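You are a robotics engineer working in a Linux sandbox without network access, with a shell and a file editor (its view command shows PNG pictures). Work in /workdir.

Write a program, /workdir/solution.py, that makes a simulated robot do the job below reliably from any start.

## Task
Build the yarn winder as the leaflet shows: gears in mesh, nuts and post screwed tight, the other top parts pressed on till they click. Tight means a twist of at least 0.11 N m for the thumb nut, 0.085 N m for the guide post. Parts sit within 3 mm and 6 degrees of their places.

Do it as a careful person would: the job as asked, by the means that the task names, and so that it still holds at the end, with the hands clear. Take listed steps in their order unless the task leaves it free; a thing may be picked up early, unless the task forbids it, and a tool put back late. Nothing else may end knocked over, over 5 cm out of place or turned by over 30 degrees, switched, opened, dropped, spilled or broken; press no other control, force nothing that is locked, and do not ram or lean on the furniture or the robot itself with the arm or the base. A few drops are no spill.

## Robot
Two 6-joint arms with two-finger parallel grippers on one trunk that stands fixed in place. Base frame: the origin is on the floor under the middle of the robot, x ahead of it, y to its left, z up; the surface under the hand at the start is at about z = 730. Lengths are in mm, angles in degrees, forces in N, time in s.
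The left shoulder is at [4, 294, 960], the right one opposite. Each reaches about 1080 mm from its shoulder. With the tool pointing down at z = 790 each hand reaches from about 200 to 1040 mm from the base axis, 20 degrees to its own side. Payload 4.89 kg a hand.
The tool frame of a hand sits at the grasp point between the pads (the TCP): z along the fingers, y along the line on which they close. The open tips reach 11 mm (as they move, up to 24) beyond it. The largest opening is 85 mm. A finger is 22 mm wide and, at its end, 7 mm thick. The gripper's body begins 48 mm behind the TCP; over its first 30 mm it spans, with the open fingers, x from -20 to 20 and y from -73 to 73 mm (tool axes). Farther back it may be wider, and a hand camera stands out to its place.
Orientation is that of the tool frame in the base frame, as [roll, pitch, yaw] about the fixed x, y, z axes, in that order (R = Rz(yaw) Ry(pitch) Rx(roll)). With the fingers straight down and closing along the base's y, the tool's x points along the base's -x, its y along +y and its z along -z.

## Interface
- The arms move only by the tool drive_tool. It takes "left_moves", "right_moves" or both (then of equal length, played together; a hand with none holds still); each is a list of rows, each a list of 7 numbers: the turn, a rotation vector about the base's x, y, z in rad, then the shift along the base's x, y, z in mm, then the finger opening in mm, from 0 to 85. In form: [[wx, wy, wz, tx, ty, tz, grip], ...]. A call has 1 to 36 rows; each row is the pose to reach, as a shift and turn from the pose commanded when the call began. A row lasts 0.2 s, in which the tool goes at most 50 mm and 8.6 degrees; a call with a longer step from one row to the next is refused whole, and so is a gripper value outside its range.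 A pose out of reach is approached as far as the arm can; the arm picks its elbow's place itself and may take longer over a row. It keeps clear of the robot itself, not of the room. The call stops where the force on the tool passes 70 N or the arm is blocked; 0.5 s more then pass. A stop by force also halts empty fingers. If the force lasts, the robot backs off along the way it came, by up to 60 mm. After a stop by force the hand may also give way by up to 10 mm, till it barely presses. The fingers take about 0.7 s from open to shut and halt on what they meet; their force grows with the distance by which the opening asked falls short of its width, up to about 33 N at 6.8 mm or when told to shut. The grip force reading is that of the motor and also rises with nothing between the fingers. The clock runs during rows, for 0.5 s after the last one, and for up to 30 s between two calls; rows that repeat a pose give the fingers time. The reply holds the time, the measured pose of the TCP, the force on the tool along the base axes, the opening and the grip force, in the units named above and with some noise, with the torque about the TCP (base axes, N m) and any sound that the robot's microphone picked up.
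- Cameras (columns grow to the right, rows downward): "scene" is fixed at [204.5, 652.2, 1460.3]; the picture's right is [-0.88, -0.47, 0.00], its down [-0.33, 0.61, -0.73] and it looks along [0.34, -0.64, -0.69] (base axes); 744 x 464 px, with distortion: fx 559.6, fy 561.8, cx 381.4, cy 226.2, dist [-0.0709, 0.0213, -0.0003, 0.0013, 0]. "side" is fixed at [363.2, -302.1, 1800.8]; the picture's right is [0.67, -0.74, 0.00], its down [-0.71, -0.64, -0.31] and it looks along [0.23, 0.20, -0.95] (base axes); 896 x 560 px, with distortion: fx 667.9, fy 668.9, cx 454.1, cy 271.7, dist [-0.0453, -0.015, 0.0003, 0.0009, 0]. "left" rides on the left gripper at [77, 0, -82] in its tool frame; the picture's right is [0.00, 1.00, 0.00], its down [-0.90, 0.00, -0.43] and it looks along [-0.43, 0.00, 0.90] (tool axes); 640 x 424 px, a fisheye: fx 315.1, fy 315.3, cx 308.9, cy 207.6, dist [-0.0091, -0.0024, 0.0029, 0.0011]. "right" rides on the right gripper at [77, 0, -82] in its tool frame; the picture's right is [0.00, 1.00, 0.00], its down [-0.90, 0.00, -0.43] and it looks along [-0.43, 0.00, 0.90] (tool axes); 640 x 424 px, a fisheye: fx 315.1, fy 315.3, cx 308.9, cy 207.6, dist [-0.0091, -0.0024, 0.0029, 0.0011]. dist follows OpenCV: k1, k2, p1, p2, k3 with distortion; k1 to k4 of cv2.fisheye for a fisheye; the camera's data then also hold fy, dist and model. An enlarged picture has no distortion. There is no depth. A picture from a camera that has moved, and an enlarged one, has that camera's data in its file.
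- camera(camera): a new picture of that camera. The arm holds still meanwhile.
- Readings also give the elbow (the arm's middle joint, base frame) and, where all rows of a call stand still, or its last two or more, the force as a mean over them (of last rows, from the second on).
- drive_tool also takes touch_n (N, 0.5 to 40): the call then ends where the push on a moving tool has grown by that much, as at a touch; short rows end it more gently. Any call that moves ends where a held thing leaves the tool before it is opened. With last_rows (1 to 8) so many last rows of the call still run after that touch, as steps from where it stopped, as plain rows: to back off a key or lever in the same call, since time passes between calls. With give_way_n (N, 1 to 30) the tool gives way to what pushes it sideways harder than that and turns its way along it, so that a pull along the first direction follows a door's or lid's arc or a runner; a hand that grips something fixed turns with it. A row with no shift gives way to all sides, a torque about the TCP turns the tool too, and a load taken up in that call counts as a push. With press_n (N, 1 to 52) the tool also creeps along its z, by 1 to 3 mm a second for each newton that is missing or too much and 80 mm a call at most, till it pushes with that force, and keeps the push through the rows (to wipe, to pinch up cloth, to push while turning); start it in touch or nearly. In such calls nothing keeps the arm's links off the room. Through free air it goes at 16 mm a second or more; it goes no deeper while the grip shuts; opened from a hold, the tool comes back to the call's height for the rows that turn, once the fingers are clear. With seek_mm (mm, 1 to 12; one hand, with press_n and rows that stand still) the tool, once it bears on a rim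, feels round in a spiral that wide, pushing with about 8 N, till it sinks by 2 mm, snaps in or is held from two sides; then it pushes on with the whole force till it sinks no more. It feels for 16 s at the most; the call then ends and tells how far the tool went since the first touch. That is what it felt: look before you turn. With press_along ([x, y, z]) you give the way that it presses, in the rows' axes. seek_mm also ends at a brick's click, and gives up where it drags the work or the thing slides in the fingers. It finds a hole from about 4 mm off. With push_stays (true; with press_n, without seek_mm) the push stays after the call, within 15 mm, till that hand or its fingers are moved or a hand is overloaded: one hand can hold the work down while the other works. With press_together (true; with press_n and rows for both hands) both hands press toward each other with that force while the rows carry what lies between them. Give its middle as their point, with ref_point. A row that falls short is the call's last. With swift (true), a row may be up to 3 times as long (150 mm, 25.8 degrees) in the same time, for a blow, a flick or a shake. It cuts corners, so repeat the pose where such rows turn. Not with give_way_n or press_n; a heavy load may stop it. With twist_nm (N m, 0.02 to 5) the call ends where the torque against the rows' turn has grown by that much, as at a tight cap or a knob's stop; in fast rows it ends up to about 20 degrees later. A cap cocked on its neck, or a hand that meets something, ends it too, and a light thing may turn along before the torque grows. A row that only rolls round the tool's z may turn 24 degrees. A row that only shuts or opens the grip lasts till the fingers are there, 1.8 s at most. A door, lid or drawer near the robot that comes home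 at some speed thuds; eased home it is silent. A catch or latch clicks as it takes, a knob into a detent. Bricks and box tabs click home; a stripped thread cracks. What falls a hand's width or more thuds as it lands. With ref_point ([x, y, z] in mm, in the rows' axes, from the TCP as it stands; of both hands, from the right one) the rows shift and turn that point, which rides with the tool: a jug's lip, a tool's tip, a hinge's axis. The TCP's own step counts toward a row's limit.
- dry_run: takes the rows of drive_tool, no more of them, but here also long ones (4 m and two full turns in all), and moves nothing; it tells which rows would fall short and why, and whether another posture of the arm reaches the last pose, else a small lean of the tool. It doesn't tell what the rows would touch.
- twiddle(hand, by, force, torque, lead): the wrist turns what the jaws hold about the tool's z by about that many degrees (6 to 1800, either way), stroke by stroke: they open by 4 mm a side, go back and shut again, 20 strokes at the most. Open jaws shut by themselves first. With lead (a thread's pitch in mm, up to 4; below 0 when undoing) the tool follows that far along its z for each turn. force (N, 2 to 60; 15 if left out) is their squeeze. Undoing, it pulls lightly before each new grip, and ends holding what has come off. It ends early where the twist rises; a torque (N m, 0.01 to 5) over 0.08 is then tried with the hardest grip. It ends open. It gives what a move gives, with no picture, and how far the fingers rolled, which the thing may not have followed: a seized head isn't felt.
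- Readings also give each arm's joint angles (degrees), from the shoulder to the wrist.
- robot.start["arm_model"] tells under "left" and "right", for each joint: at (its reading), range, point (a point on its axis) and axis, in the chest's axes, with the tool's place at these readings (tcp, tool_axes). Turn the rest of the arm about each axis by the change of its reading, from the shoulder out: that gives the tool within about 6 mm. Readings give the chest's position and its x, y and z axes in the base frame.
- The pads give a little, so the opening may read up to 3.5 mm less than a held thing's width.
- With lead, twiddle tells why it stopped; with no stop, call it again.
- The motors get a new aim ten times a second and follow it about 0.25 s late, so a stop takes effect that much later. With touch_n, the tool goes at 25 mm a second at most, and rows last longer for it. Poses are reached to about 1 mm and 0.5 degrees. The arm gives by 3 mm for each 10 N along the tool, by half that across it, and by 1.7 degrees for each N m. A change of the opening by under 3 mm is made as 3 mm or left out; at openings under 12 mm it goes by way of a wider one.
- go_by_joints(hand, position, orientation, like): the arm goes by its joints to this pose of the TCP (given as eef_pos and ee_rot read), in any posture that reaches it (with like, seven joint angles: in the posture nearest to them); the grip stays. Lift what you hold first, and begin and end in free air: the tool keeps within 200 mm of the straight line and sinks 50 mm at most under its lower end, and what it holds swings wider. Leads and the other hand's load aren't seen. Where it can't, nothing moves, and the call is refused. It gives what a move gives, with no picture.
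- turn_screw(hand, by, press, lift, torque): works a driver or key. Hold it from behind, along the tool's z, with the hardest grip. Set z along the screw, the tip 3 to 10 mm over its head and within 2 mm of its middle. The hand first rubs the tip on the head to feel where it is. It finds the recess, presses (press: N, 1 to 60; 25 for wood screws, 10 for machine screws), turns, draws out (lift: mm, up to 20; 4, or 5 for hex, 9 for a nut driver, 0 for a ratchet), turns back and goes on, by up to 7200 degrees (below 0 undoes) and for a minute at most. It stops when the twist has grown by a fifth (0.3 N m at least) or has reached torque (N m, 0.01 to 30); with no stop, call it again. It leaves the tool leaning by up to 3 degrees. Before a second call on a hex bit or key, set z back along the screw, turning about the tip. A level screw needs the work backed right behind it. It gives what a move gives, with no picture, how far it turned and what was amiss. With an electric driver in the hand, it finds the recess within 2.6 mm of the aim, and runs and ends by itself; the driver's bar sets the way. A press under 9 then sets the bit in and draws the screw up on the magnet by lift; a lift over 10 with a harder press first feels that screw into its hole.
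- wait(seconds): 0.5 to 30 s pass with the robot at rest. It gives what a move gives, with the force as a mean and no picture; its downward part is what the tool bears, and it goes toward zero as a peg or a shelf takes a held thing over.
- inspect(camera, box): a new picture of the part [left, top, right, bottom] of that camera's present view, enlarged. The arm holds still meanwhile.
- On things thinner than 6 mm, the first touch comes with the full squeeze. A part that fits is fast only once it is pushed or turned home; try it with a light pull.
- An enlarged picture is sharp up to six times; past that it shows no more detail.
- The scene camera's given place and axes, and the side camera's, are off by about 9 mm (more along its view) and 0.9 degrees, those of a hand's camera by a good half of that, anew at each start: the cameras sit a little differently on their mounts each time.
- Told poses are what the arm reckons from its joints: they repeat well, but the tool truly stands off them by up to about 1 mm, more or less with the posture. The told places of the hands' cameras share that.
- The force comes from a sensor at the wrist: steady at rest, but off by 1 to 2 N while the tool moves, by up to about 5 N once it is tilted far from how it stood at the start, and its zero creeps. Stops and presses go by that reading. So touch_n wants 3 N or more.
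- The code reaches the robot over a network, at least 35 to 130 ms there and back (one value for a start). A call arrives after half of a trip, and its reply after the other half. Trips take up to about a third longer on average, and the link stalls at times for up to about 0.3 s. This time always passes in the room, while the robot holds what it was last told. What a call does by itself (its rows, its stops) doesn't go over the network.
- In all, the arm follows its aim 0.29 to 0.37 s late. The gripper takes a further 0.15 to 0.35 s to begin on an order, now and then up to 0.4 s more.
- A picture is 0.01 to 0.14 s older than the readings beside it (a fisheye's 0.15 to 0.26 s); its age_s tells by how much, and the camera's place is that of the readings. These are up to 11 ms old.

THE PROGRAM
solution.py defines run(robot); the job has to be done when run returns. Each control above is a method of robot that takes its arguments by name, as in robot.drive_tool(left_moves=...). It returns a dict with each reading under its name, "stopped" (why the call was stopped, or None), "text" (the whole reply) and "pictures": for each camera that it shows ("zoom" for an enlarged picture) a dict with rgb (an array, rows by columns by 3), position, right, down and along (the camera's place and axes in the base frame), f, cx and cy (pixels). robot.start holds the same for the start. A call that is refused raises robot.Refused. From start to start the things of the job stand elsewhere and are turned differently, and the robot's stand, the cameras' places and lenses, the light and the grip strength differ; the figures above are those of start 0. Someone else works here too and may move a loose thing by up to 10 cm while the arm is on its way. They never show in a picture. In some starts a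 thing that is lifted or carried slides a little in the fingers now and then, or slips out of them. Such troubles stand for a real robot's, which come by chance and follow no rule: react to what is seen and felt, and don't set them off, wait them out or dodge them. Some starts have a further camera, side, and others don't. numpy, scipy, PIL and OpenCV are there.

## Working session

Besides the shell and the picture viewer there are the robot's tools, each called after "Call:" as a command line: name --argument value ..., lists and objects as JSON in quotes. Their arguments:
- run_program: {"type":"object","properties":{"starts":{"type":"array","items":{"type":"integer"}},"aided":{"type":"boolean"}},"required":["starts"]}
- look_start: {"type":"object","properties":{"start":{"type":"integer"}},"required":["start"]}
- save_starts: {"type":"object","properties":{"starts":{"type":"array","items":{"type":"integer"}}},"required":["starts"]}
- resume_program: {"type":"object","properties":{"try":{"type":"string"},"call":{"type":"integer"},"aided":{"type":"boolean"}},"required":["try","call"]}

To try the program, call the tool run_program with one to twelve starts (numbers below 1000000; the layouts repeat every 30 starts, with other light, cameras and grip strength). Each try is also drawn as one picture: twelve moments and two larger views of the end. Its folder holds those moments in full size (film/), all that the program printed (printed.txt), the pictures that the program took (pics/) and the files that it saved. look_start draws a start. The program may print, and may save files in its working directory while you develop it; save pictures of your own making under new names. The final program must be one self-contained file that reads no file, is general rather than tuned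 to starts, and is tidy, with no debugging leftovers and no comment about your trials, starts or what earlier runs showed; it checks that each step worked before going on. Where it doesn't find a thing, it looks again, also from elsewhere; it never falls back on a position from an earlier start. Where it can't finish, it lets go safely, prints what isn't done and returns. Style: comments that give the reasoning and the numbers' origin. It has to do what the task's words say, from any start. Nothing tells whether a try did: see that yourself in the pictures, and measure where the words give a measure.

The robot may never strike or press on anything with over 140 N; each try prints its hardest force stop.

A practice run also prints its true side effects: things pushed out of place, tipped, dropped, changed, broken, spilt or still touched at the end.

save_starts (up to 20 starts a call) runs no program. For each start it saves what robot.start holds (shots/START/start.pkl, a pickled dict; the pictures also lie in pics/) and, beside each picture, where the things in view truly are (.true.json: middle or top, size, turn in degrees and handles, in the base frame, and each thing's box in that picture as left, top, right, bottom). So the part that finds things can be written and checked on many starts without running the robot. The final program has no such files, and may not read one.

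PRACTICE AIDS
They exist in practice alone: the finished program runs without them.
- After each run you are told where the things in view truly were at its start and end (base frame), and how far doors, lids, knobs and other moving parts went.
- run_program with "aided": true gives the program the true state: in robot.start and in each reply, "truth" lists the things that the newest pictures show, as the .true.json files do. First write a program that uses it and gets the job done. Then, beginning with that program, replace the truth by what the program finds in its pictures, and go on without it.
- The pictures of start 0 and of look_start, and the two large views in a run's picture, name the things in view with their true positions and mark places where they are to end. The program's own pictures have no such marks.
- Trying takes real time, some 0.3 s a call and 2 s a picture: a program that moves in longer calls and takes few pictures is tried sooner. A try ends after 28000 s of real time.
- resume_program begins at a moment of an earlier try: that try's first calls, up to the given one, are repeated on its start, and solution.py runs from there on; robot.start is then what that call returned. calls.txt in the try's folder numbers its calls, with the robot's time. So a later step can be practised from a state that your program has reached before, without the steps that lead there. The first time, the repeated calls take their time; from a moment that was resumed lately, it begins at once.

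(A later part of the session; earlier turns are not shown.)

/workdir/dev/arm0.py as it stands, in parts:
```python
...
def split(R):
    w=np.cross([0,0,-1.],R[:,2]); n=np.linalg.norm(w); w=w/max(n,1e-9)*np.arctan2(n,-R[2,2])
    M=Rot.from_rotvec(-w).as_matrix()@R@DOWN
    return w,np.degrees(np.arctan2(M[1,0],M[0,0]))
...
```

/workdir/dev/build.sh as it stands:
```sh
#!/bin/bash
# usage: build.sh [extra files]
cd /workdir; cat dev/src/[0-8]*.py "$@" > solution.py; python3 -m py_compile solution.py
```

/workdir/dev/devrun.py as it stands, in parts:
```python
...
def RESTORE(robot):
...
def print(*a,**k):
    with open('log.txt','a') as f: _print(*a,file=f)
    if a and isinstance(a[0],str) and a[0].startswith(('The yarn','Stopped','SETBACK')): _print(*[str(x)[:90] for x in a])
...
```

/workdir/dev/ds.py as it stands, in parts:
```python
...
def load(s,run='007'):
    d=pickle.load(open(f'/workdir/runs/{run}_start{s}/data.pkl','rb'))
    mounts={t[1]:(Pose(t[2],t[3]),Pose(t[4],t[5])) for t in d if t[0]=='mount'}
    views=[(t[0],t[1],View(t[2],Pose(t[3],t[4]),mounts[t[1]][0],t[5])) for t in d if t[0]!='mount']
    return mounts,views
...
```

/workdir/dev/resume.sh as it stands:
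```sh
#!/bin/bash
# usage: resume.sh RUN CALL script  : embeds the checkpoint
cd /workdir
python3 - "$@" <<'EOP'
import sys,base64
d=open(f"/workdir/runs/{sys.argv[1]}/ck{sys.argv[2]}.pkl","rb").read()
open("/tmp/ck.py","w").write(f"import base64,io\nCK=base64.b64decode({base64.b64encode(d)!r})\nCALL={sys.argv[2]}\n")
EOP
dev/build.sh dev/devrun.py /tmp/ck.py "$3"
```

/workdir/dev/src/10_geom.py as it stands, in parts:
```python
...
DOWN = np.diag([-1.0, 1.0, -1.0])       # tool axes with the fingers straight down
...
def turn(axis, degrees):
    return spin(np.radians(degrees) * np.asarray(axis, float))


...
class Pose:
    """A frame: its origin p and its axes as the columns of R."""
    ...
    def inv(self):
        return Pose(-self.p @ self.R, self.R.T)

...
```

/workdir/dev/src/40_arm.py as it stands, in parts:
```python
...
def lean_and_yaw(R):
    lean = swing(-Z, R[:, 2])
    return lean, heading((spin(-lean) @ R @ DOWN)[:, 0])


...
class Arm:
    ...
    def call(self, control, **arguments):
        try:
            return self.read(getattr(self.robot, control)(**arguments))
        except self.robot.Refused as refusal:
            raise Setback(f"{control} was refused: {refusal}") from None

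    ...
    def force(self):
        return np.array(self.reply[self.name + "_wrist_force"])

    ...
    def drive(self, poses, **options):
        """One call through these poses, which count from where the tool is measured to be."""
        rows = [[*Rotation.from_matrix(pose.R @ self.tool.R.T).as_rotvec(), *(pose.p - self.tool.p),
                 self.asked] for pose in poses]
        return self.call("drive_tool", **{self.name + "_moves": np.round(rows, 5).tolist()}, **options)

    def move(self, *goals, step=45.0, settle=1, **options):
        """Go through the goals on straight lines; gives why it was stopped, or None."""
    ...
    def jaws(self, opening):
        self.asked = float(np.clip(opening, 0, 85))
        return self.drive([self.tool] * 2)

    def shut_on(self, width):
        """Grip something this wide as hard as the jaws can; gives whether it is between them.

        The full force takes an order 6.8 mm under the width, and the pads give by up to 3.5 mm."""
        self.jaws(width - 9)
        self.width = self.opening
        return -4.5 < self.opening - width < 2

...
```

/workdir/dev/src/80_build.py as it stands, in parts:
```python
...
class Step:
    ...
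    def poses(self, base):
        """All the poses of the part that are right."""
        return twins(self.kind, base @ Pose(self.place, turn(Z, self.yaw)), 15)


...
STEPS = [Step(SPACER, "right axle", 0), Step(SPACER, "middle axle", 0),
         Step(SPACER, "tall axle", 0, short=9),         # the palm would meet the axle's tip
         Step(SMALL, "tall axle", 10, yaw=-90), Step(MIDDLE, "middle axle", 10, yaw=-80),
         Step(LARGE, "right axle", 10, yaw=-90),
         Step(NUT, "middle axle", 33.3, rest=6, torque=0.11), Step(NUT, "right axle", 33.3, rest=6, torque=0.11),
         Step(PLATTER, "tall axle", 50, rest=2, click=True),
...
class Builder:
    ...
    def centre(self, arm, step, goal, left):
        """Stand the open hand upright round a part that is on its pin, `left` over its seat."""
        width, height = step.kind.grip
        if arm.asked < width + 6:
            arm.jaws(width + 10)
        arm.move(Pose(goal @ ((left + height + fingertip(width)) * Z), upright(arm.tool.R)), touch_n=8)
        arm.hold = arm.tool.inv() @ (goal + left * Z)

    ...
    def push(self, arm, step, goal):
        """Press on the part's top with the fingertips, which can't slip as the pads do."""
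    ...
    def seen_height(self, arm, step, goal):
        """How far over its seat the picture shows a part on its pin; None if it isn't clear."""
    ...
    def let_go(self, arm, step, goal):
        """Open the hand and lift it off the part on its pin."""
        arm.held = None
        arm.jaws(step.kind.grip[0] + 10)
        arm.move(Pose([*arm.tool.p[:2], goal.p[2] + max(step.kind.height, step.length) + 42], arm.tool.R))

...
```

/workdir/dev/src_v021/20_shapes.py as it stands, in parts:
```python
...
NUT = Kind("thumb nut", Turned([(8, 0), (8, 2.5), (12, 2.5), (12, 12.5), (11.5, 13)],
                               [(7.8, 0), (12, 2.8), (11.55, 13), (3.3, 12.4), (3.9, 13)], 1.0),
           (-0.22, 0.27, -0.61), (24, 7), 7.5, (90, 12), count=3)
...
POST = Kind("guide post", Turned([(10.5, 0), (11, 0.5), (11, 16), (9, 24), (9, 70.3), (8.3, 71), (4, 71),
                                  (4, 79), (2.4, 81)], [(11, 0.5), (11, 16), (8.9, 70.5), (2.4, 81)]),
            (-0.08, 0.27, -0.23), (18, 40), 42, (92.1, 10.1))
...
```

```bash
cd /workdir; grep -h "checkpoint\|^seen thumb\|^seen guide post\|put on guide post" runs/028_start37/log.txt | cut -c1-150 | sed -n 13,40p; python3 - <<'EOF'
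import json,glob
f=sorted(glob.glob('/workdir/shots/37/pics/*.true.json'))[0]
d=json.load(open(f)); d=d['things'] if isinstance(d,dict) else d
print([t for t in d if 'post' in t['name']])
EOF
```

```text
== checkpoint large gear on the right axle call 150 cpu 24
== checkpoint put call 165 cpu 25
seen thumb nut on the middle axle [ 0.06  0.04 -1.21] 0.0 0.68 T:[0.7 0.8 2.6] tilt 0/0 yaw 136.0/-0
== checkpoint thumb nut on the middle axle call 173 cpu 25
== checkpoint put call 189 cpu 27
seen thumb nut on the right axle [ 0.04  0.04 -0.8 ] -0.0 0.58 T:[0.1 0.2 1.3] tilt 0/0 yaw -159.0/-30
== checkpoint thumb nut on the right axle call 197 cpu 27
== checkpoint put call 212 cpu 28
== checkpoint platter on the tall axle call 226 cpu 29
== checkpoint put call 241 cpu 30
seen thumb nut on the tall axle [-0.07 -0.07 -1.09] -0.0 0.38 T:[ 0.5 -0.5  1.4] tilt 0/0 yaw -7.0/0
== checkpoint thumb nut on the tall axle call 249 cpu 30
put on guide post on the front stud right [ 1.08 -0.05  3.31] stopped in row 7 (right hand): the force on the tool changed by as much as was asked; th
== checkpoint put call 284 cpu 33
seen guide post on the front stud [ 0.24 -0.15 -1.85] -0.0 0.57 T:[0.5 0.5 3.5] tilt 0/0 yaw 35.0/-150
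== checkpoint guide post on the front stud call 290 cpu 34
== checkpoint put call 319 cpu 36
== checkpoint tension spool on the rear pin call 325 cpu 37
== checkpoint put call 377 cpu 43
== checkpoint guide eye on the front stud call 390 cpu 43
== checkpoint put call 424 cpu 46
== checkpoint winding cone on the tall axle call 437 cpu 46
== checkpoint put call 489 cpu 51
== checkpoint crank handle on the crank pin call 496 cpu 51
[{'name': 'guide post', 'centre': [466.0, 109.0, 740.0], 'size': [22.0, 22.0, 81.0], 'yaw': -41.0, 'tilt': 92, 'foot_top_z': [728.0, 753.0], 'box': [320, 27, 370, 78]}]
```

```bash
cd /workdir; cat > dev/r_post.py <<'EOF'
def run(robot):
    b=RESTORE(robot); arm=b.arms[1]; step=STEPS[10]
    thing=[t for t in b.bench.things if t.kind is POST][0]; goal=thing.pose; thing.mounted=False
    def yaw():
        r=arm.robot.camera(camera='right'); T=r['truth']; T=T['things'] if isinstance(T,dict) else T
        return [t['yaw'] for t in T if t['name']=='guide post']
    def tq(tag):
        r=arm.call('wait',seconds=0.6)
        print(tag,'hand',round(lean_and_yaw(arm.tool.R)[1],1),'T',r['right_torque'],'F',r['right_wrist_force'],'post',yaw(),r.get('heard'))
    tq('start')
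    b.centre(arm,step,goal,0); tq('open')
    arm.shut_on(18); tq('shut')
    def rot(a):
        arm.call('drive_tool',right_moves=[[0,0,float(np.radians(a)),0,0,0,arm.asked]]*2)
    for i in range(10):
        rot(-1.5); tq('cw')
    arm.jaws(28); tq('open'); arm.shut_on(18); tq('shut')
    for i in range(14):
        rot(1.5); tq('ccw')
    arm.jaws(28); tq('open'); arm.shut_on(18); tq('shut')
    for i in range(16):
        rot(-1.5); tq('cw')
    b.let_go(arm,step,goal); tq('end')
EOF
dev/resume.sh 028_start37 290 dev/r_post.py
```

```text
(no output)
```

Call:
resume_program --try "028_start37" --call 290 --aided true

```text
start 37: the program ran to its end; ended at 1109 s after 146 calls; force stops 0; side effects: none; picture: runs/030_start37/film.png
truly, at the start (base frame, mm): gear spacer middle [570.0, -319.0, 735.0], turned 38.0 degrees; gear spacer middle [527.0, -182.0, 735.0], turned 154.0 degrees; gear spacer middle [549.0, -475.0, 735.0], turned -138.0 degrees; large gear middle [736.0, -220.0, 745.0], turned 165.0 degrees; middle gear middle [422.0, -480.0, 741.0], turned -1.0 degrees; small gear middle [743.0, -394.0, 755.0], turned -44.0 degrees; thumb nut middle [690.0, 205.0, 736.0], turned -15.0 degrees; thumb nut middle [374.0, 57.0, 736.0], turned -129.0 degrees; thumb nut middle [491.0, 0.0, 736.0], turned 133.0 degrees; crank handle middle [398.0, -329.0, 741.0], turned 71.0 degrees; yarn platter middle [682.0, 117.0, 738.0], turned 15.0 degrees; winding cone middle [424.0, 236.0, 752.0], turned -169.0 degrees; tension spool middle [870.0, -418.0, 741.0], turned -86.0 degrees; guide post middle [466.0, 109.0, 740.0], turned -41.0 degrees; guide eye middle [768.0, -17.0, 738.0], turned 73.0 degrees
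truly, at the end (base frame, mm): gear spacer middle [620.0, -133.0, 755.0], turned 38.0 degrees; gear spacer middle [620.0, -205.0, 755.0], turned 109.0 degrees; large gear middle [620.0, -205.0, 775.0], turned -90.0 degrees; middle gear middle [620.0, -132.0, 771.0], turned 60.0 degrees; small gear middle [620.0, -87.0, 785.0], turned -29.0 degrees; thumb nut middle [620.0, -87.0, 824.0], turned -7.0 degrees; thumb nut middle [620.0, -205.0, 790.0], turned -159.0 degrees; thumb nut middle [620.0, -132.0, 790.0], turned 136.0 degrees; crank handle middle [398.0, -329.0, 741.0], turned 71.0 degrees; yarn platter middle [620.0, -87.0, 808.0], turned 15.0 degrees; winding cone middle [424.0, 236.0, 752.0], turned -169.0 degrees; tension spool middle [870.0, -418.0, 741.0], turned -86.0 degrees; guide post middle [590.0, 2.0, 791.0], turned 29.0 degrees; guide eye middle [768.0, -17.0, 738.0], turned 73.0 degrees; yarn winder leaflet middle [914.0, -120.0, 863.0], turned -90.0 degrees; braiding bobbin middle [555.0, 433.0, 748.0], turned -90.0 degrees
```

```bash
cd /workdir; cut -c1-130 runs/030_start37/log.txt
```

```text
start hand 84.2 T [0.07, -0.07, 0.0] F [-0.5, -0.4, 0.3] post [35.0] None
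open hand 84.2 T [0.04, -0.06, 0.0] F [-0.5, -0.4, 1.0] post [35.0] None
shut hand 84.1 T [0.05, -0.11, -0.06] F [-0.7, -0.4, 1.0] post [35.0] None
cw hand 82.7 T [0.09, -0.12, 0.06] F [-0.6, -0.8, 1.1] post [34.0] None
cw hand 81.4 T [0.09, -0.12, 0.14] F [-0.5, -0.6, 0.7] post [34.0] None
cw hand 79.9 T [0.03, -0.18, 0.08] F [-1.0, -0.3, 0.9] post [33.0] None
cw hand 78.3 T [0.0, -0.13, 0.11] F [-0.8, -0.2, 0.3] post [32.0] None
cw hand 76.8 T [-0.05, -0.12, 0.08] F [-0.8, 0.2, 1.9] post [31.0] None
cw hand 75.4 T [0.07, -0.15, 0.04] F [-0.9, -0.7, 1.0] post [29.0] None
cw hand 73.8 T [-0.06, -0.14, 0.1] F [-1.0, 0.4, 1.1] post [29.0] None
cw hand 72.4 T [0.0, -0.16, 0.15] F [-0.8, 0.0, 1.1] post [29.0] None
cw hand 70.8 T [0.05, -0.2, 0.12] F [-1.2, -0.4, 1.4] post [29.0] None
cw hand 69.5 T [0.02, -0.17, 0.2] F [-1.0, -0.3, 1.2] post [29.0] None
open hand 69.0 T [0.06, -0.15, -0.01] F [-1.1, -0.5, 0.9] post [29.0] None
shut hand 69.0 T [0.04, -0.16, 0.0] F [-1.1, -0.4, 1.3] post [29.0] None
ccw hand 70.4 T [0.0, -0.14, -0.03] F [-0.8, -0.1, 1.3] post [29.0] None
ccw hand 71.8 T [0.06, -0.14, -0.1] F [-1.1, -0.5, 0.8] post [29.0] None
ccw hand 73.1 T [0.04, -0.16, -0.13] F [-1.2, -0.2, 1.5] post [30.0] None
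ccw hand 75.0 T [0.09, -0.08, -0.01] F [-0.5, -0.6, 1.4] post [31.0] None
ccw hand 76.4 T [-0.03, -0.09, -0.08] F [-0.5, 0.2, 1.4] post [32.0] None
ccw hand 77.8 T [0.05, -0.2, -0.11] F [-1.3, -0.5, 0.9] post [34.0] None
ccw hand 79.2 T [0.12, -0.04, -0.1] F [-0.5, -0.8, 1.5] post [35.0] None
ccw hand 80.8 T [0.02, -0.2, -0.11] F [-1.5, -0.1, 1.2] post [36.0] None
ccw hand 82.2 T [0.07, -0.16, -0.07] F [-1.1, -0.6, 0.7] post [37.0] None
ccw hand 83.9 T [0.08, -0.1, -0.06] F [-0.6, -0.6, 1.2] post [39.0] None
ccw hand 85.4 T [0.1, -0.16, -0.06] F [-1.2, -0.8, 1.7] post [40.0] None
ccw hand 86.8 T [0.11, -0.08, -0.06] F [-0.6, -0.7, 1.0] post [41.0] None
ccw hand 88.2 T [0.09, -0.15, -0.06] F [-1.1, -0.7, 0.3] post [43.0] None
ccw hand 89.9 T [-0.03, -0.08, -0.06] F [-0.6, 0.1, 0.8] post [44.0] None
open hand 89.9 T [-0.01, -0.12, -0.01] F [-0.8, 0.0, 0.8] post [44.0] None
shut hand 89.9 T [-0.02, -0.11, -0.01] F [-0.7, 0.2, 0.8] post [44.0] None
cw hand 88.5 T [-0.01, -0.15, 0.06] F [-0.9, -0.1, 0.7] post [43.0] None
cw hand 87.0 T [0.01, -0.17, 0.04] F [-1.0, -0.3, 1.3] post [41.0] None
cw hand 85.5 T [0.05, -0.18, 0.02] F [-1.1, -0.4, 0.9] post [40.0] None
cw hand 84.0 T [0.03, -0.19, 0.02] F [-1.2, -0.2, 0.6] post [39.0] None
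cw hand 82.6 T [0.01, -0.14, 0.03] F [-0.9, -0.1, 1.1] post [38.0] None
cw hand 81.1 T [0.03, -0.1, 0.05] F [-0.5, -0.4, 0.7] post [37.0] None
cw hand 79.8 T [0.04, -0.1, 0.08] F [-0.6, -0.3, 0.8] post [35.0] None
cw hand 78.2 T [0.05, -0.08, 0.07] F [-0.5, -0.6, 1.4] post [34.0] None
cw hand 76.8 T [0.05, -0.1, 0.04] F [-0.4, -0.2, 1.3] post [33.0] None
cw hand 75.2 T [0.04, -0.13, 0.08] F [-0.9, -0.5, 1.6] post [32.0] None
cw hand 73.8 T [0.05, -0.11, 0.05] F [-0.6, -0.4, 1.6] post [31.0] None
cw hand 72.3 T [0.07, -0.1, 0.04] F [-0.6, -0.7, 0.6] post [29.0] None
cw hand 70.9 T [0.08, -0.13, 0.13] F [-0.8, -0.8, 1.6] post [29.0] None
cw hand 69.5 T [0.05, -0.18, 0.15] F [-0.8, -0.4, 1.5] post [29.0] None
cw hand 67.9 T [0.07, -0.16, 0.09] F [-0.7, 0.2, 1.6] post [29.0] None
cw hand 66.3 T [0.07, -0.12, 0.1] F [-1.9, 2.3, 1.2] post [29.0] None
end hand 66.3 T [0.01, -0.16, -0.02] F [-1.1, 0.0, 0.9] post [29.0] None
```

```bash
cd /workdir; cat > dev/r_post.py <<'EOF'
def run(robot):
    b=RESTORE(robot); arm=b.arms[1]; step=STEPS[10]
    thing=[t for t in b.bench.things if t.kind is POST][0]; goal=thing.pose; thing.mounted=False
    def yaw():
        r=arm.robot.camera(camera='right'); T=r['truth']; T=T['things'] if isinstance(T,dict) else T
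        return [t['yaw'] for t in T if t['name']=='guide post']
    def tq(tag,n=6):
        ts=[arm.reply['right_torque'][2]]+[arm.call('wait',seconds=0.5)['right_torque'][2] for _ in range(n)]
        print(tag,'hand',round(lean_and_yaw(arm.tool.R)[1],1),'T',ts,'mean',round(np.mean(ts),3),'post',yaw(),arm.sounds)
    def rot(a,n=1):
        arm.call('drive_tool',right_moves=[[0,0,float(np.radians(a*(k+1)/n)),0,0,0,arm.asked] for k in range(n)])
    b.centre(arm,step,goal,0); tq('open',12)
    arm.shut_on(18); tq('shut')
    rot(30,8); tq('ccw')
    for i in range(18):
        rot(-3); tq('cw')
    for torque in (0.136,0.136,0.136,0.2,0.2,0.2,0.3,0.3):
        arm.jaws(28); b.centre(arm,step,goal,0); arm.shut_on(18); rot(60,8); y0=yaw()
        r=arm.call("twiddle", hand=arm.name, by=400, lead=1.0, torque=torque); arm.asked=arm.opening
        print('twiddle',torque,y0,r['fingers rolled'],r['stopped'],yaw(),arm.sounds,r['text'][:200].split('clock')[0])
    b.let_go(arm,step,goal)
EOF
dev/resume.sh 028_start37 290 dev/r_post.py
```

```text
(no output)
```

Call:
resume_program --try "028_start37" --call 290 --aided true

```text
start 37: the program ran to its end; ended at 1418 s after 234 calls; force stops 0; side effects: none; picture: runs/031_start37/film.png
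truly, at the start (base frame, mm): gear spacer middle [570.0, -319.0, 735.0], turned 38.0 degrees; gear spacer middle [527.0, -182.0, 735.0], turned 154.0 degrees; gear spacer middle [549.0, -475.0, 735.0], turned -138.0 degrees; large gear middle [736.0, -220.0, 745.0], turned 165.0 degrees; middle gear middle [422.0, -480.0, 741.0], turned -1.0 degrees; small gear middle [743.0, -394.0, 755.0], turned -44.0 degrees; thumb nut middle [690.0, 205.0, 736.0], turned -15.0 degrees; thumb nut middle [374.0, 57.0, 736.0], turned -129.0 degrees; thumb nut middle [491.0, 0.0, 736.0], turned 133.0 degrees; crank handle middle [398.0, -329.0, 741.0], turned 71.0 degrees; yarn platter middle [682.0, 117.0, 738.0], turned 15.0 degrees; winding cone middle [424.0, 236.0, 752.0], turned -169.0 degrees; tension spool middle [870.0, -418.0, 741.0], turned -86.0 degrees; guide post middle [466.0, 109.0, 740.0], turned -41.0 degrees; guide eye middle [768.0, -17.0, 738.0], turned 73.0 degrees
truly, at the end (base frame, mm): large gear middle [620.0, -205.0, 775.0], turned -90.0 degrees; middle gear middle [620.0, -132.0, 771.0], turned 60.0 degrees; small gear middle [620.0, -87.0, 785.0], turned -29.0 degrees; thumb nut middle [620.0, -87.0, 824.0], turned -7.0 degrees; thumb nut middle [620.0, -205.0, 790.0], turned -159.0 degrees; thumb nut middle [620.0, -132.0, 790.0], turned 136.0 degrees; crank handle middle [398.0, -329.0, 741.0], turned 71.0 degrees; yarn platter middle [620.0, -87.0, 808.0], turned 15.0 degrees; winding cone middle [424.0, 236.0, 752.0], turned -169.0 degrees; tension spool middle [870.0, -418.0, 741.0], turned -86.0 degrees; guide post middle [590.0, 2.0, 791.0], turned 33.0 degrees; guide eye middle [768.0, -17.0, 738.0], turned 73.0 degrees; yarn winder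 leaflet middle [914.0, -120.0, 863.0], turned -90.0 degrees; braiding bobbin middle [555.0, 433.0, 748.0], turned -90.0 degrees; braiding bobbin middle [555.0, 367.0, 748.0], turned -90.0 degrees; braiding bobbin middle [627.0, 367.0, 748.0], turned -90.0 degrees
```

```bash
cd /workdir; cut -c1-260 runs/031_start37/log.txt
```

```text
open hand 84.2 T [-0.01, -0.01, 0.0, -0.01, 0.0, 0.0, -0.02, -0.01, -0.01, -0.01, 0.0, -0.01, -0.01] mean -0.008 post [35.0] []
shut hand 84.1 T [-0.02, -0.04, -0.03, -0.04, -0.03, -0.04, -0.04] mean -0.034 post [35.0] []
ccw hand 113.8 T [-0.04, -0.04, -0.04, -0.04, -0.05, -0.04, -0.04] mean -0.041 post [65.0] []
cw hand 111.2 T [-0.03, -0.02, -0.03, -0.03, -0.03, -0.02, -0.03] mean -0.027 post [62.0] []
cw hand 108.1 T [0.01, -0.02, -0.02, -0.02, -0.01, -0.01, -0.01] mean -0.011 post [59.0] []
cw hand 105.0 T [0.0, -0.04, -0.05, -0.04, -0.04, -0.05, -0.04] mean -0.037 post [57.0] []
cw hand 101.9 T [0.03, -0.02, -0.02, -0.02, -0.03, -0.03, -0.02] mean -0.016 post [54.0] []
cw hand 99.2 T [0.02, -0.02, -0.03, -0.02, -0.02, -0.02, -0.03] mean -0.017 post [52.0] []
cw hand 96.1 T [0.01, -0.02, -0.01, -0.03, -0.02, -0.02, -0.02] mean -0.016 post [49.0] []
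cw hand 92.9 T [0.09, 0.0, 0.01, 0.01, 0.01, 0.01, 0.01] mean 0.02 post [46.0] []
cw hand 90.2 T [0.09, 0.01, -0.01, 0.0, 0.0, -0.01, -0.01] mean 0.01 post [43.0] []
cw hand 87.0 T [0.09, 0.06, 0.04, 0.01, 0.01, 0.0, 0.0] mean 0.03 post [40.0] []
cw hand 84.0 T [0.14, 0.1, 0.05, 0.02, 0.02, 0.03, 0.02] mean 0.054 post [38.0] []
cw hand 81.1 T [0.13, 0.09, 0.03, 0.03, 0.02, 0.02, 0.02] mean 0.049 post [35.0] []
cw hand 78.1 T [0.16, 0.09, 0.05, 0.04, 0.04, 0.04, 0.04] mean 0.066 post [33.0] []
cw hand 74.9 T [0.15, 0.08, 0.04, 0.04, 0.04, 0.04, 0.01] mean 0.057 post [30.0] []
cw hand 72.0 T [0.2, 0.17, 0.11, 0.04, 0.03, 0.03, 0.03] mean 0.087 post [29.0] []
cw hand 69.2 T [0.21, 0.21, 0.08, 0.06, 0.06, 0.05, 0.04] mean 0.101 post [29.0] []
cw hand 66.3 T [0.13, 0.11, 0.07, 0.07, 0.07, 0.06, 0.05] mean 0.08 post [29.0] []
cw hand 63.2 T [0.12, 0.07, 0.06, 0.05, 0.05, 0.04, 0.04] mean 0.061 post [29.0] []
cw hand 59.9 T [0.12, 0.08, 0.07, 0.02, -0.04, -0.05, -0.04] mean 0.023 post [29.0] []
twiddle 0.136 [89.0] 38.0 the twist at the wrist rose to the torque asked for [36.0] [] 
twiddle 0.136 [95.0] 311.0 the twist at the wrist rose to the torque asked for [37.0] [] 
twiddle 0.136 [96.0] 38.0 the twist at the wrist rose to the torque asked for [36.0] [] 
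twiddle 0.2 [91.0] 296.0 the twist at the wrist rose to the torque asked for [30.0] [] 
twiddle 0.2 [90.0] 226.0 the twist at the wrist rose to the torque asked for [30.0] [] 
twiddle 0.2 [89.0] 227.0 the twist at the wrist rose to the torque asked for [30.0] [] 
twiddle 0.3 [88.0] 221.0 it turns too hard, or the strokes slip, at about 0.28 N m [30.0] [] 
twiddle 0.3 [88.0] 221.0 it turns too hard, or the strokes slip, at about 0.27 N m [33.0] [] 
```

```bash
cd /workdir; cat > dev/r_eye.py <<'EOF'
def run(robot):
    b=RESTORE(robot); arm=b.arms[1]; step=STEPS[12]
    thing=arm.held; goal=min(step.poses(arm.base),key=lambda p:np.linalg.norm(p.R-(arm.tool@arm.hold).R))
    def yaw(tag):
        r=arm.robot.camera(camera='right'); T=r['truth']; T=T['things'] if isinstance(T,dict) else T
        print(tag,[(t['name'],t['yaw'],t['centre'][2]) for t in T if t['name'] in('guide post','guide eye')],arm.tool.p.round(1),arm.force,arm.reply['right_torque'],arm.reply['right_gripper_force'],arm.sounds)
    yaw('put')
    for f in (14,19):
        arm.drive([arm.tool] * 8, press_n=f, press_along=[0, 0, -1]); yaw(f'press{f}')
    arm.move(arm.tool + 0.3 * max(arm.force[2] - 2, 0) * Z); yaw('eased')
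    b.let_go(arm,step,goal); yaw('let go')
    b.seen_height(arm,step,goal)
    b.push(arm,step,goal); yaw('pushed')
    b.seen_height(arm,step,goal)
EOF
dev/resume.sh 028_start37 377 dev/r_eye.py
```

```text
(no output)
```

Call:
resume_program --try "028_start37" --call 377 --aided true

```text
start 37: the program ran to its end; ended at 1156 s after 22 calls; force stops 0; side effects: none; picture: runs/032_start37/film.png
truly, at the start (base frame, mm): gear spacer middle [570.0, -319.0, 735.0], turned 38.0 degrees; gear spacer middle [527.0, -182.0, 735.0], turned 154.0 degrees; gear spacer middle [549.0, -475.0, 735.0], turned -138.0 degrees; large gear middle [736.0, -220.0, 745.0], turned 165.0 degrees; middle gear middle [422.0, -480.0, 741.0], turned -1.0 degrees; small gear middle [743.0, -394.0, 755.0], turned -44.0 degrees; thumb nut middle [690.0, 205.0, 736.0], turned -15.0 degrees; thumb nut middle [374.0, 57.0, 736.0], turned -129.0 degrees; thumb nut middle [491.0, 0.0, 736.0], turned 133.0 degrees; crank handle middle [398.0, -329.0, 741.0], turned 71.0 degrees; yarn platter middle [682.0, 117.0, 738.0], turned 15.0 degrees; winding cone middle [424.0, 236.0, 752.0], turned -169.0 degrees; tension spool middle [870.0, -418.0, 741.0], turned -86.0 degrees; guide post middle [466.0, 109.0, 740.0], turned -41.0 degrees; guide eye middle [768.0, -17.0, 738.0], turned 73.0 degrees
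truly, at the end (base frame, mm): large gear middle [620.0, -205.0, 775.0], turned -90.0 degrees; middle gear middle [620.0, -132.0, 771.0], turned 60.0 degrees; small gear middle [620.0, -87.0, 785.0], turned -29.0 degrees; thumb nut middle [620.0, -87.0, 824.0], turned -7.0 degrees; thumb nut middle [620.0, -205.0, 790.0], turned -159.0 degrees; thumb nut middle [620.0, -132.0, 790.0], turned 136.0 degrees; crank handle middle [398.0, -329.0, 741.0], turned 71.0 degrees; yarn platter middle [620.0, -87.0, 808.0], turned 15.0 degrees; winding cone middle [424.0, 236.0, 752.0], turned -169.0 degrees; tension spool middle [655.0, 2.0, 765.0], turned -77.0 degrees; guide post middle [590.0, 2.0, 791.0], turned 35.0 degrees; guide eye middle [590.0, 2.0, 838.0], turned 94.0 degrees; yarn winder leaflet middle [914.0, -120.0, 863.0], turned -90.0 degrees; braiding bobbin middle [555.0, 367.0, 748.0], turned -90.0 degrees; braiding bobbin middle [555.0, 433.0, 748.0], turned -90.0 degrees; braiding bobbin middle [555.0, 499.0, 748.0], turned -90.0 degrees
```

```bash
cd /workdir; cut -c1-260 runs/032_start37/log.txt
```

```text
put [('guide post', 35.0, 791.0), ('guide eye', 90.0, 840.0)] [589.9   1.6 847. ] [-1.2 -0.8  2.7] [0.1, -0.15, 0.0] 27.9 []
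press14 [('guide post', 35.0, 791.0), ('guide eye', 90.0, 839.0)] [590.    1.7 846.7] [-4.2 -2.6 14.8] [0.03, -0.1, -0.01] 27.8 []
press19 [('guide post', 35.0, 791.0), ('guide eye', 94.0, 839.0)] [590.2   2.1 844.5] [-4.7 -2.8 16.1] [0.07, -0.11, -0.02] 28.6 []
SHORT 385 right 4 0.1 from [590.   2. 844.] at [590.   2. 845.] to [590.   2. 849.] lean [-0. -0.  0.] yaw 30 [27.3, 34.7, 0.0, 90.0, 124.7, 90.4, -2.5] [272.0, -303.0, 1308.9] | 
eased [('guide post', 35.0, 791.0), ('guide eye', 94.0, 839.0)] [590.    2.1 844.6] [-0.8 -0.5  7.9] [0.06, -0.14, -0.01] 27.9 []
let go [('guide post', 35.0, 791.0), ('guide eye', 94.0, 840.0)] [590.2   1.8 893.5] [-1.1 -0.2 -0.2] [0.04, -0.14, -0.01] 0.1 []
seen guide eye on the front stud [ 0.1   0.09 -0.01] 4.4 0.68 T:[0.1 0.6 2.2] tilt 0/0 yaw 94.0/-86
   [ 394 heard snap ]
press 20 [591.    1.6 878.3] None [-2.5, -1.9, 19.9]
SHORT 395 right 5 0.3 from [591.   2. 878.] at [591.   1. 878.] to [591.   2. 884.] lean [ 0. -0.  0.] yaw 30 [27.0, 32.2, 0.0, 88.5, 120.7, 89.9, -2.8] [257.9, -311.2, 1320.0] | 
SHORT 396 right 4 0.1 from [591.   1. 878.] at [590.   2. 889.] to [590.   2. 894.] lean [-0. -0.  0.] yaw 30 [27.3, 31.4, 0.0, 87.8, 119.2, 90.5, -2.5] [253.9, -312.1, 1323.0] | 
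pushed [('guide post', 35.0, 791.0), ('guide eye', 94.0, 838.0)] [589.6   1.7 889.4] [-0.6 -0.8  0.7] [0.11, -0.08, -0.02] 0.0 ['snap']
seen guide eye on the front stud [ 0.11  0.04 -2.16] 4.5 0.66 T:[0.1 0.6 2.3] tilt 0/0 yaw 94.0/-86
```

```bash
cd /workdir; python3 - <<'EOF'
import glob,re,collections
for f in sorted(glob.glob('runs/028*/log.txt')+glob.glob('runs/022*/log.txt')+glob.glob('runs/021*/log.txt')):
    cur=None; out=collections.OrderedDict(); snap=False; grips=[]
    for l in open(f):
        if l.startswith('grip'): grips.append(float(l.split()[3]))
        m=re.match(r'put on (.*?) on the',l)
        if m: cur=m.group(1).split()[-1]; out.setdefault(cur,[])
        if 'heard snap' in l and cur: out[cur].append('*')
        m=re.match(r'press (\d+) .*, ([-\d.]+)\]$',l.strip())
        if m: out[cur].append(f"{m.group(1)}:{float(m.group(2)):.0f}")
    print(f[5:16],max(grips,default=0),' '.join(k+'='+','.join(v) for k,v in out.items() if v))
EOF
```

```text
021_start11 35.9 platter=14:14,19:18,20:19,*,27:27 spool=14:14,19:20,20:20,27:26,34:34,40:41,14:14,*,19:20 eye=*,14:14 cone=14:13,19:18,*,20:20 handle=14:15,*,19:18
021_start12 32.0 
021_start13 33.7 platter=14:13,19:17,20:21,*,27:27 spool=14:14,19:20,20:19,27:27,34:34,40:40,14:14,*,19:20 eye=14:13,*,19:19 cone=14:14,*,19:19 handle=*,14:13
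021_start15 31.8 platter=14:14,19:18,20:21,*,27:27 spool=14:14,19:18,20:20,27:28,34:35,40:40,*,14:15 eye=14:14,*,19:19 cone=14:14,*,19:20 handle=14:13,*,19:18
021_start16 32.5 platter=14:12,19:19,20:21,*,27:27 spool=14:14,*,19:21 eye=14:14,*,19:17 cone=14:13,*,19:18 handle=14:13,*,19:20
021_start17 43.5 platter=14:13,19:19,20:20,*,27:26 spool=14:13,19:19,20:20,27:26,34:33,40:39,14:14,*,19:20 eye=*,14:14 cone=*,14:12 handle=*,14:13
021_start18 34.0 platter=14:13,19:19,*,20:18 spool=14:15,19:19,20:19,27:28,34:34,40:39,14:14,19:18,20:20,27:26,34:34,40:40,14:14,*,19:20 eye=14:14,*,19:18 cone=14:15,19:18,20:20,*,27:26 handle=14:13,*,19:18
021_start19 31.6 platter=14:12,19:18,20:22,*,27:28 spool=14:14,*,19:18 eye=14:13,*,19:17 cone=14:13,19:20,*,20:20 handle=14:14,*,19:19
022_start32 41.6 platter=14:12,19:20,20:21,*,27:27 spool=14:15,*,19:19 eye=14:14,*,19:18 cone=14:15,19:19,*,20:20 handle=*,14:12
022_start34 41.7 platter=14:13,19:18,20:20,*,27:26
022_start35 44.5 platter=14:13,19:19,20:20,*,27:27 spool=14:14,19:18,20:20,27:27,34:32,40:40,14:13,*,19:18 eye=14:13,*,19:19 cone=14:13,*,19:19 handle=*,14:15
022_start37 37.5 platter=14:13,19:18,20:18,*,27:26 spool=14:14,*,19:19 eye=14:14,*,19:17 cone=14:14,*,19:17
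022_start38 33.8 platter=14:12,19:19,20:21,*,27:27 spool=14:16,19:20,20:19,27:27,34:36,40:40
022_start39 30.9 platter=14:12,19:19,20:21,*,27:28 spool=14:12,19:18,20:20,27:27,34:35,40:40,14:14,*,19:18 eye=14:13,*,19:19 cone=14:13,19:19,20:21,*,27:27 handle=14:13,*,19:18
022_start40 44.7 platter=14:12,19:18,20:20,*,27:26 spool=14:14,19:19,20:22,27:28,34:33,40:39,14:13,*,19:19 eye=14:15,*,19:19 cone=14:13,*,19:19 handle=14:14,*,19:18
022_start42 36.6 platter=14:13,19:17,20:20,*,27:27 spool=14:15,*,19:18 eye=14:13,*,19:17 cone=14:13,19:18,*,20:21 handle=14:13,*,19:19
022_start45 32.9 platter=14:14,19:18,20:21,*,27:26 spool=14:15,19:19,20:21,27:27,34:34,40:41,14:14,*,19:20 eye=14:14,*,19:17 cone=14:12,*,19:19 handle=14:14,*,19:20
022_start48 38.3 
028_start33 32.8 platter=14:14,19:18,20:21,*,27:26 spool=14:13,19:18,20:20,27:27,34:35,40:40,*,14:14 eye=14:13,*,19:18 cone=14:13,19:19,*,20:20 handle=14:13,*,19:19
028_start34 41.8 platter=14:13,19:17,20:19,*,27:27 spool=14:12,*,19:19 eye=*,14:13 cone=14:14,19:18,*,20:20 handle=14:12,*,19:20
028_start36 35.6 platter=14:13,19:18,20:22,*,27:28 spool=14:16,19:18,20:20,27:26,34:34,40:40,14:13,*,19:18 eye=14:14,*,19:19 cone=14:13,*,19:18 handle=14:14,*,19:19
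028_start37 37.6 platter=14:14,19:18,20:20,*,27:26 spool=14:16,*,19:18 eye=14:12,19:16,*,20:21 cone=14:13,19:18,*,20:19 handle=14:14,*,19:19
028_start38 33.8 platter=14:13,19:18,20:20,*,27:27 spool=14:13,19:18,20:19,27:27,34:35,40:40,14:14,*,19:18 eye=14:14,*,19:18 cone=14:15,*,19:19 handle=14:13,*,19:18
028_start43 28.2 platter=14:13,19:18,20:20,*,27:25 spool=14:14,19:20,20:21,27:27,34:34,40:40,14:14,*,19:18 eye=14:13,*,19:17 cone=14:14,*,19:18 handle=*,14:13
028_start44 34.1 platter=14:13,19:19,20:20,*,27:26 spool=14:13,19:20,20:20,27:28,34:34,40:40,14:14,*,19:18 eye=14:14,*,19:18 cone=14:13,19:18,*,20:18 handle=14:13,*,19:20
028_start46 35.9 platter=14:13,19:19,20:20,*,27:26 spool=14:12,*,19:19 eye=14:14,*,19:19 cone=14:14,19:18,*,20:20 handle=14:14,*,19:20
028_start47 34.8 platter=14:14,19:18,20:20,*,27:27 spool=14:14,19:18,20:20,27:27,34:34,40:40,14:15,*,19:18 eye=14:14,*,19:17 cone=14:15,19:18,20:20,*,27:28 handle=14:14,*,19:20
028_start48 38.7 platter=14:13,19:18,20:20,*,27:27 spool=14:12,19:20,20:20,27:28,34:33,40:39,*,14:14 eye=*,14:14 cone=14:13,19:19,*,20:19 handle=14:14,*,19:18
028_start71 30.9 platter=14:14,19:18,20:19,*,27:27 spool=14:14,19:18,20:21,27:27,34:34,40:40,14:14,*,19:20 eye=*,14:14 cone=14:13,19:19,*,20:21 handle=14:15,*,19:18
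028_start78 31.5 platter=14:14,19:18,20:20,*,27:26 spool=14:14,19:18,20:21,27:27,34:35,40:40,14:14,*,19:19 eye=*,14:13 cone=14:13,*,19:16 handle=14:13,*,19:19
```

```bash
cd /workdir; cat > dev/r_nut.py <<'EOF'
def run(robot):
    b=RESTORE(robot); step=STEPS[6]
    thing=[t for t in b.bench.things if t.kind is NUT and t.mounted][0]; goal=thing.pose; thing.mounted=False
    arm=min(b.arms,key=lambda a:np.linalg.norm(a.tool.p-goal.p)); N=arm.name
    def yaw():
        r=arm.robot.camera(camera=N); T=r['truth']; T=T['things'] if isinstance(T,dict) else T
        return [t['yaw'] for t in T if t['name']=='thumb nut' and np.linalg.norm(t['centre']-goal.p)<15]
    def tq(tag):
        print(tag,'hand',round(lean_and_yaw(arm.tool.R)[1],1),'T',arm.reply[N+'_torque'][2],'nut',yaw(),arm.sounds)
    def rot(a,n=1):
        arm.call('drive_tool',**{N+'_moves':[[0,0,float(np.radians(a*(k+1)/n)),0,0,0,arm.asked] for k in range(n)]})
    b.centre(arm,step,goal,0); tq('open')
    arm.shut_on(24); tq('shut')
    rot(24,8); tq('ccw')
    for i in range(16):
        rot(-3); tq('cw')
    for torque in (0.176,0.176,0.22,0.22,0.26,0.26,0.32):
        arm.jaws(34); b.centre(arm,step,goal,0); arm.shut_on(24); rot(60,8); y0=yaw()
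        r=arm.call("twiddle", hand=N, by=400, lead=1.0, torque=torque); arm.asked=arm.opening
        print('twiddle',torque,y0,r['fingers rolled'],r['stopped'],yaw(),arm.sounds)
    b.let_go(arm,step,goal)
EOF
dev/resume.sh 028_start37 173 dev/r_nut.py
```

```text
(no output)
```

Call:
resume_program --try "028_start37" --call 173 --aided true

```text
start 37: the program ran to its end; ended at 584 s after 91 calls; force stops 0; side effects: none; picture: runs/033_start37/film.png
truly, at the start (base frame, mm): gear spacer middle [570.0, -319.0, 735.0], turned 38.0 degrees; gear spacer middle [527.0, -182.0, 735.0], turned 154.0 degrees; gear spacer middle [549.0, -475.0, 735.0], turned -138.0 degrees; large gear middle [736.0, -220.0, 745.0], turned 165.0 degrees; middle gear middle [422.0, -480.0, 741.0], turned -1.0 degrees; small gear middle [743.0, -394.0, 755.0], turned -44.0 degrees; thumb nut middle [690.0, 205.0, 736.0], turned -15.0 degrees; thumb nut middle [374.0, 57.0, 736.0], turned -129.0 degrees; thumb nut middle [491.0, 0.0, 736.0], turned 133.0 degrees; crank handle middle [398.0, -329.0, 741.0], turned 71.0 degrees; yarn platter middle [682.0, 117.0, 738.0], turned 15.0 degrees; winding cone middle [424.0, 236.0, 752.0], turned -169.0 degrees; tension spool middle [870.0, -418.0, 741.0], turned -86.0 degrees; guide post middle [466.0, 109.0, 740.0], turned -41.0 degrees; guide eye middle [768.0, -17.0, 738.0], turned 73.0 degrees
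truly, at the end (base frame, mm): gear spacer middle [620.0, -133.0, 755.0], turned 38.0 degrees; gear spacer middle [620.0, -205.0, 755.0], turned 109.0 degrees; large gear middle [620.0, -205.0, 775.0], turned -90.0 degrees; middle gear middle [620.0, -132.0, 771.0], turned 60.0 degrees; small gear middle [620.0, -86.0, 785.0], turned -29.0 degrees; thumb nut middle [690.0, 205.0, 736.0], turned -15.0 degrees; thumb nut middle [374.0, 57.0, 736.0], turned -129.0 degrees; thumb nut middle [620.0, -132.0, 789.0], turned 132.0 degrees; crank handle middle [398.0, -329.0, 741.0], turned 71.0 degrees; yarn platter middle [682.0, 117.0, 738.0], turned 15.0 degrees; winding cone middle [424.0, 236.0, 752.0], turned -169.0 degrees; tension spool middle [870.0, -418.0, 741.0], turned -86.0 degrees; guide post middle [466.0, 109.0, 740.0], turned -41.0 degrees; guide eye middle [768.0, -17.0, 738.0], turned 73.0 degrees; yarn winder leaflet middle [914.0, -120.0, 863.0], turned -90.0 degrees; braiding bobbin middle [555.0, 433.0, 748.0], turned -90.0 degrees
```

```bash
cd /workdir; cut -c1-200 runs/033_start37/log.txt
```

```text
open hand -64.3 T -0.01 nut [136.0] []
shut hand -64.3 T -0.02 nut [136.0] []
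ccw hand -41.0 T -0.2 nut [139.0] []
cw hand -43.0 T 0.18 nut [137.0] []
cw hand -46.1 T 0.17 nut [134.0] []
cw hand -48.8 T 0.21 nut [132.0] []
cw hand -51.7 T 0.4 nut [132.0] []
cw hand -54.7 T 0.36 nut [132.0] []
cw hand -57.7 T 0.35 nut [132.0] []
cw hand -60.7 T 0.29 nut [132.0] []
cw hand -63.9 T 0.24 nut [132.0] []
cw hand -66.8 T 0.2 nut [132.0] []
cw hand -70.1 T 0.14 nut [132.0] []
cw hand -73.1 T 0.11 nut [132.0] []
cw hand -76.1 T 0.06 nut [132.0] []
cw hand -79.3 T -0.05 nut [132.0] []
cw hand -82.3 T 0.07 nut [132.0] []
cw hand -84.9 T 0.25 nut [132.0] []
cw hand -87.7 T 0.41 nut [132.0] []
twiddle 0.176 [-172.0] 38.0 the twist at the wrist rose to the torque asked for [132.0] []
twiddle 0.176 [-176.0] 38.0 the twist at the wrist rose to the torque asked for [132.0] []
twiddle 0.22 [179.0] 38.0 the twist at the wrist rose to the torque asked for [134.0] []
twiddle 0.22 [177.0] 46.0 the twist at the wrist rose to the torque asked for [132.0] []
twiddle 0.26 [154.0] 8.0 the twist at the wrist rose to the torque asked for [132.0] []
twiddle 0.26 [155.0] 8.0 the twist at the wrist rose to the torque asked for [132.0] []
twiddle 0.32 [154.0] 18.0 the twist at the wrist rose to the torque asked for [132.0] []
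```

```bash
cd /workdir; cat > dev/r_nut.py <<'EOF'
def run(robot):
    b=RESTORE(robot)
    for step,name in ((STEPS[10],'guide post'),(STEPS[9],'thumb nut')):
        thing=[t for t in b.bench.things if t.kind is step.kind and t.mounted][-1 if step.kind is POST else 0]
        thing=min([t for t in b.bench.things if t.kind is step.kind],key=lambda t:np.linalg.norm(t.pose.p-b.bench.base@step.place))
        goal=thing.pose
        arm=b.arms[1]; N=arm.name
        def yaw():
            r=arm.robot.camera(camera=N); T=r['truth']; T=T['things'] if isinstance(T,dict) else T
            return [t['yaw'] for t in T if t['name']==name and np.linalg.norm((t['centre']-goal.p)[:2])<15]
        if step.kind is NUT:
            arm.move(arm.tool+40*Z); arm.move(Pose(goal.p+90*Z,turn(Z,-20)@DOWN))
        for torque in (2.2,)*5:
            b.centre(arm,step,goal,0); y0=yaw(); t0=arm.reply['clock']
            r=arm.call("twiddle", hand=N, by=1800, lead=1.0, torque=torque*step.torque); arm.asked=arm.opening
            print('twiddle',name,torque,y0,r['fingers rolled'],r['stopped'],yaw(),arm.sounds,round(r['clock']-t0),(goal.inv() @ arm.tool @ arm.hold).p.round(2))
        b.let_go(arm,step,goal)
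EOF
dev/resume.sh 028_start37 290 dev/r_nut.py
```

```text
(no output)
```

Call:
resume_program --try "028_start37" --call 290 --aided true

```text
start 37: the program ran to its end; ended at 1147 s after 49 calls; force stops 0; side effects: none; picture: runs/034_start37/film.png
truly, at the start (base frame, mm): gear spacer middle [570.0, -319.0, 735.0], turned 38.0 degrees; gear spacer middle [527.0, -182.0, 735.0], turned 154.0 degrees; gear spacer middle [549.0, -475.0, 735.0], turned -138.0 degrees; large gear middle [736.0, -220.0, 745.0], turned 165.0 degrees; middle gear middle [422.0, -480.0, 741.0], turned -1.0 degrees; small gear middle [743.0, -394.0, 755.0], turned -44.0 degrees; thumb nut middle [690.0, 205.0, 736.0], turned -15.0 degrees; thumb nut middle [374.0, 57.0, 736.0], turned -129.0 degrees; thumb nut middle [491.0, 0.0, 736.0], turned 133.0 degrees; crank handle middle [398.0, -329.0, 741.0], turned 71.0 degrees; yarn platter middle [682.0, 117.0, 738.0], turned 15.0 degrees; winding cone middle [424.0, 236.0, 752.0], turned -169.0 degrees; tension spool middle [870.0, -418.0, 741.0], turned -86.0 degrees; guide post middle [466.0, 109.0, 740.0], turned -41.0 degrees; guide eye middle [768.0, -17.0, 738.0], turned 73.0 degrees
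truly, at the end (base frame, mm): large gear middle [620.0, -205.0, 775.0], turned -90.0 degrees; middle gear middle [620.0, -132.0, 771.0], turned 60.0 degrees; small gear middle [620.0, -87.0, 785.0], turned -29.0 degrees; thumb nut middle [620.0, -87.0, 824.0], turned -15.0 degrees; thumb nut middle [620.0, -205.0, 790.0], turned -159.0 degrees; thumb nut middle [620.0, -132.0, 790.0], turned 136.0 degrees; crank handle middle [398.0, -329.0, 741.0], turned 71.0 degrees; yarn platter middle [620.0, -87.0, 808.0], turned 15.0 degrees; winding cone middle [424.0, 236.0, 752.0], turned -169.0 degrees; tension spool middle [870.0, -418.0, 741.0], turned -86.0 degrees; guide post middle [590.0, 2.0, 791.0], turned 30.0 degrees; guide eye middle [768.0, -17.0, 738.0], turned 73.0 degrees; yarn winder leaflet middle [914.0, -120.0, 863.0], turned -90.0 degrees; braiding bobbin middle [555.0, 433.0, 748.0], turned -90.0 degrees; braiding bobbin middle [555.0, 367.0, 748.0], turned -90.0 degrees; braiding bobbin middle [555.0, 499.0, 748.0], turned -90.0 degrees
```

```bash
cd /workdir; cut -c1-200 runs/034_start37/log.txt
```

```text
twiddle guide post 2.2 [35.0] 8.0 the twist at the wrist rose to the torque asked for [30.0] [] 13 [-0.23  0.15  0.2 ]
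twiddle guide post 2.2 [30.0] 11.0 the twist at the wrist rose to the torque asked for [31.0] [] 13 [-0.56 -0.19  0.2 ]
twiddle guide post 2.2 [31.0] 1.0 the twist at the wrist rose to the torque asked for [31.0] [] 13 [-0.3  -0.19  0.2 ]
twiddle guide post 2.2 [31.0] 0.0 the twist at the wrist rose to the torque asked for [32.0] [] 12 [-0.31  0.41  0.2 ]
twiddle guide post 2.2 [32.0] 0.0 the twist at the wrist rose to the torque asked for [30.0] [] 14 [ 0.53 -0.01 -0.1 ]
twiddle thumb nut 2.2 [-7.0] 0.0 the twist at the wrist rose to the torque asked for [-11.0] [] 13 [-0.18 -0.33  0.4 ]
twiddle thumb nut 2.2 [-11.0] 8.0 the twist at the wrist rose to the torque asked for [-15.0] [] 14 [-0.51 -0.14  0.1 ]
twiddle thumb nut 2.2 [-15.0] 0.0 the twist at the wrist rose to the torque asked for [-15.0] [] 13 [0.   0.09 0.1 ]
twiddle thumb nut 2.2 [-15.0] 0.0 the twist at the wrist rose to the torque asked for [-15.0] [] 13 [ 0.  -0.   0.2]
twiddle thumb nut 2.2 [-15.0] 0.0 the twist at the wrist rose to the torque asked for [-15.0] [] 12 [-0.13  0.14 -0.9 ]
```

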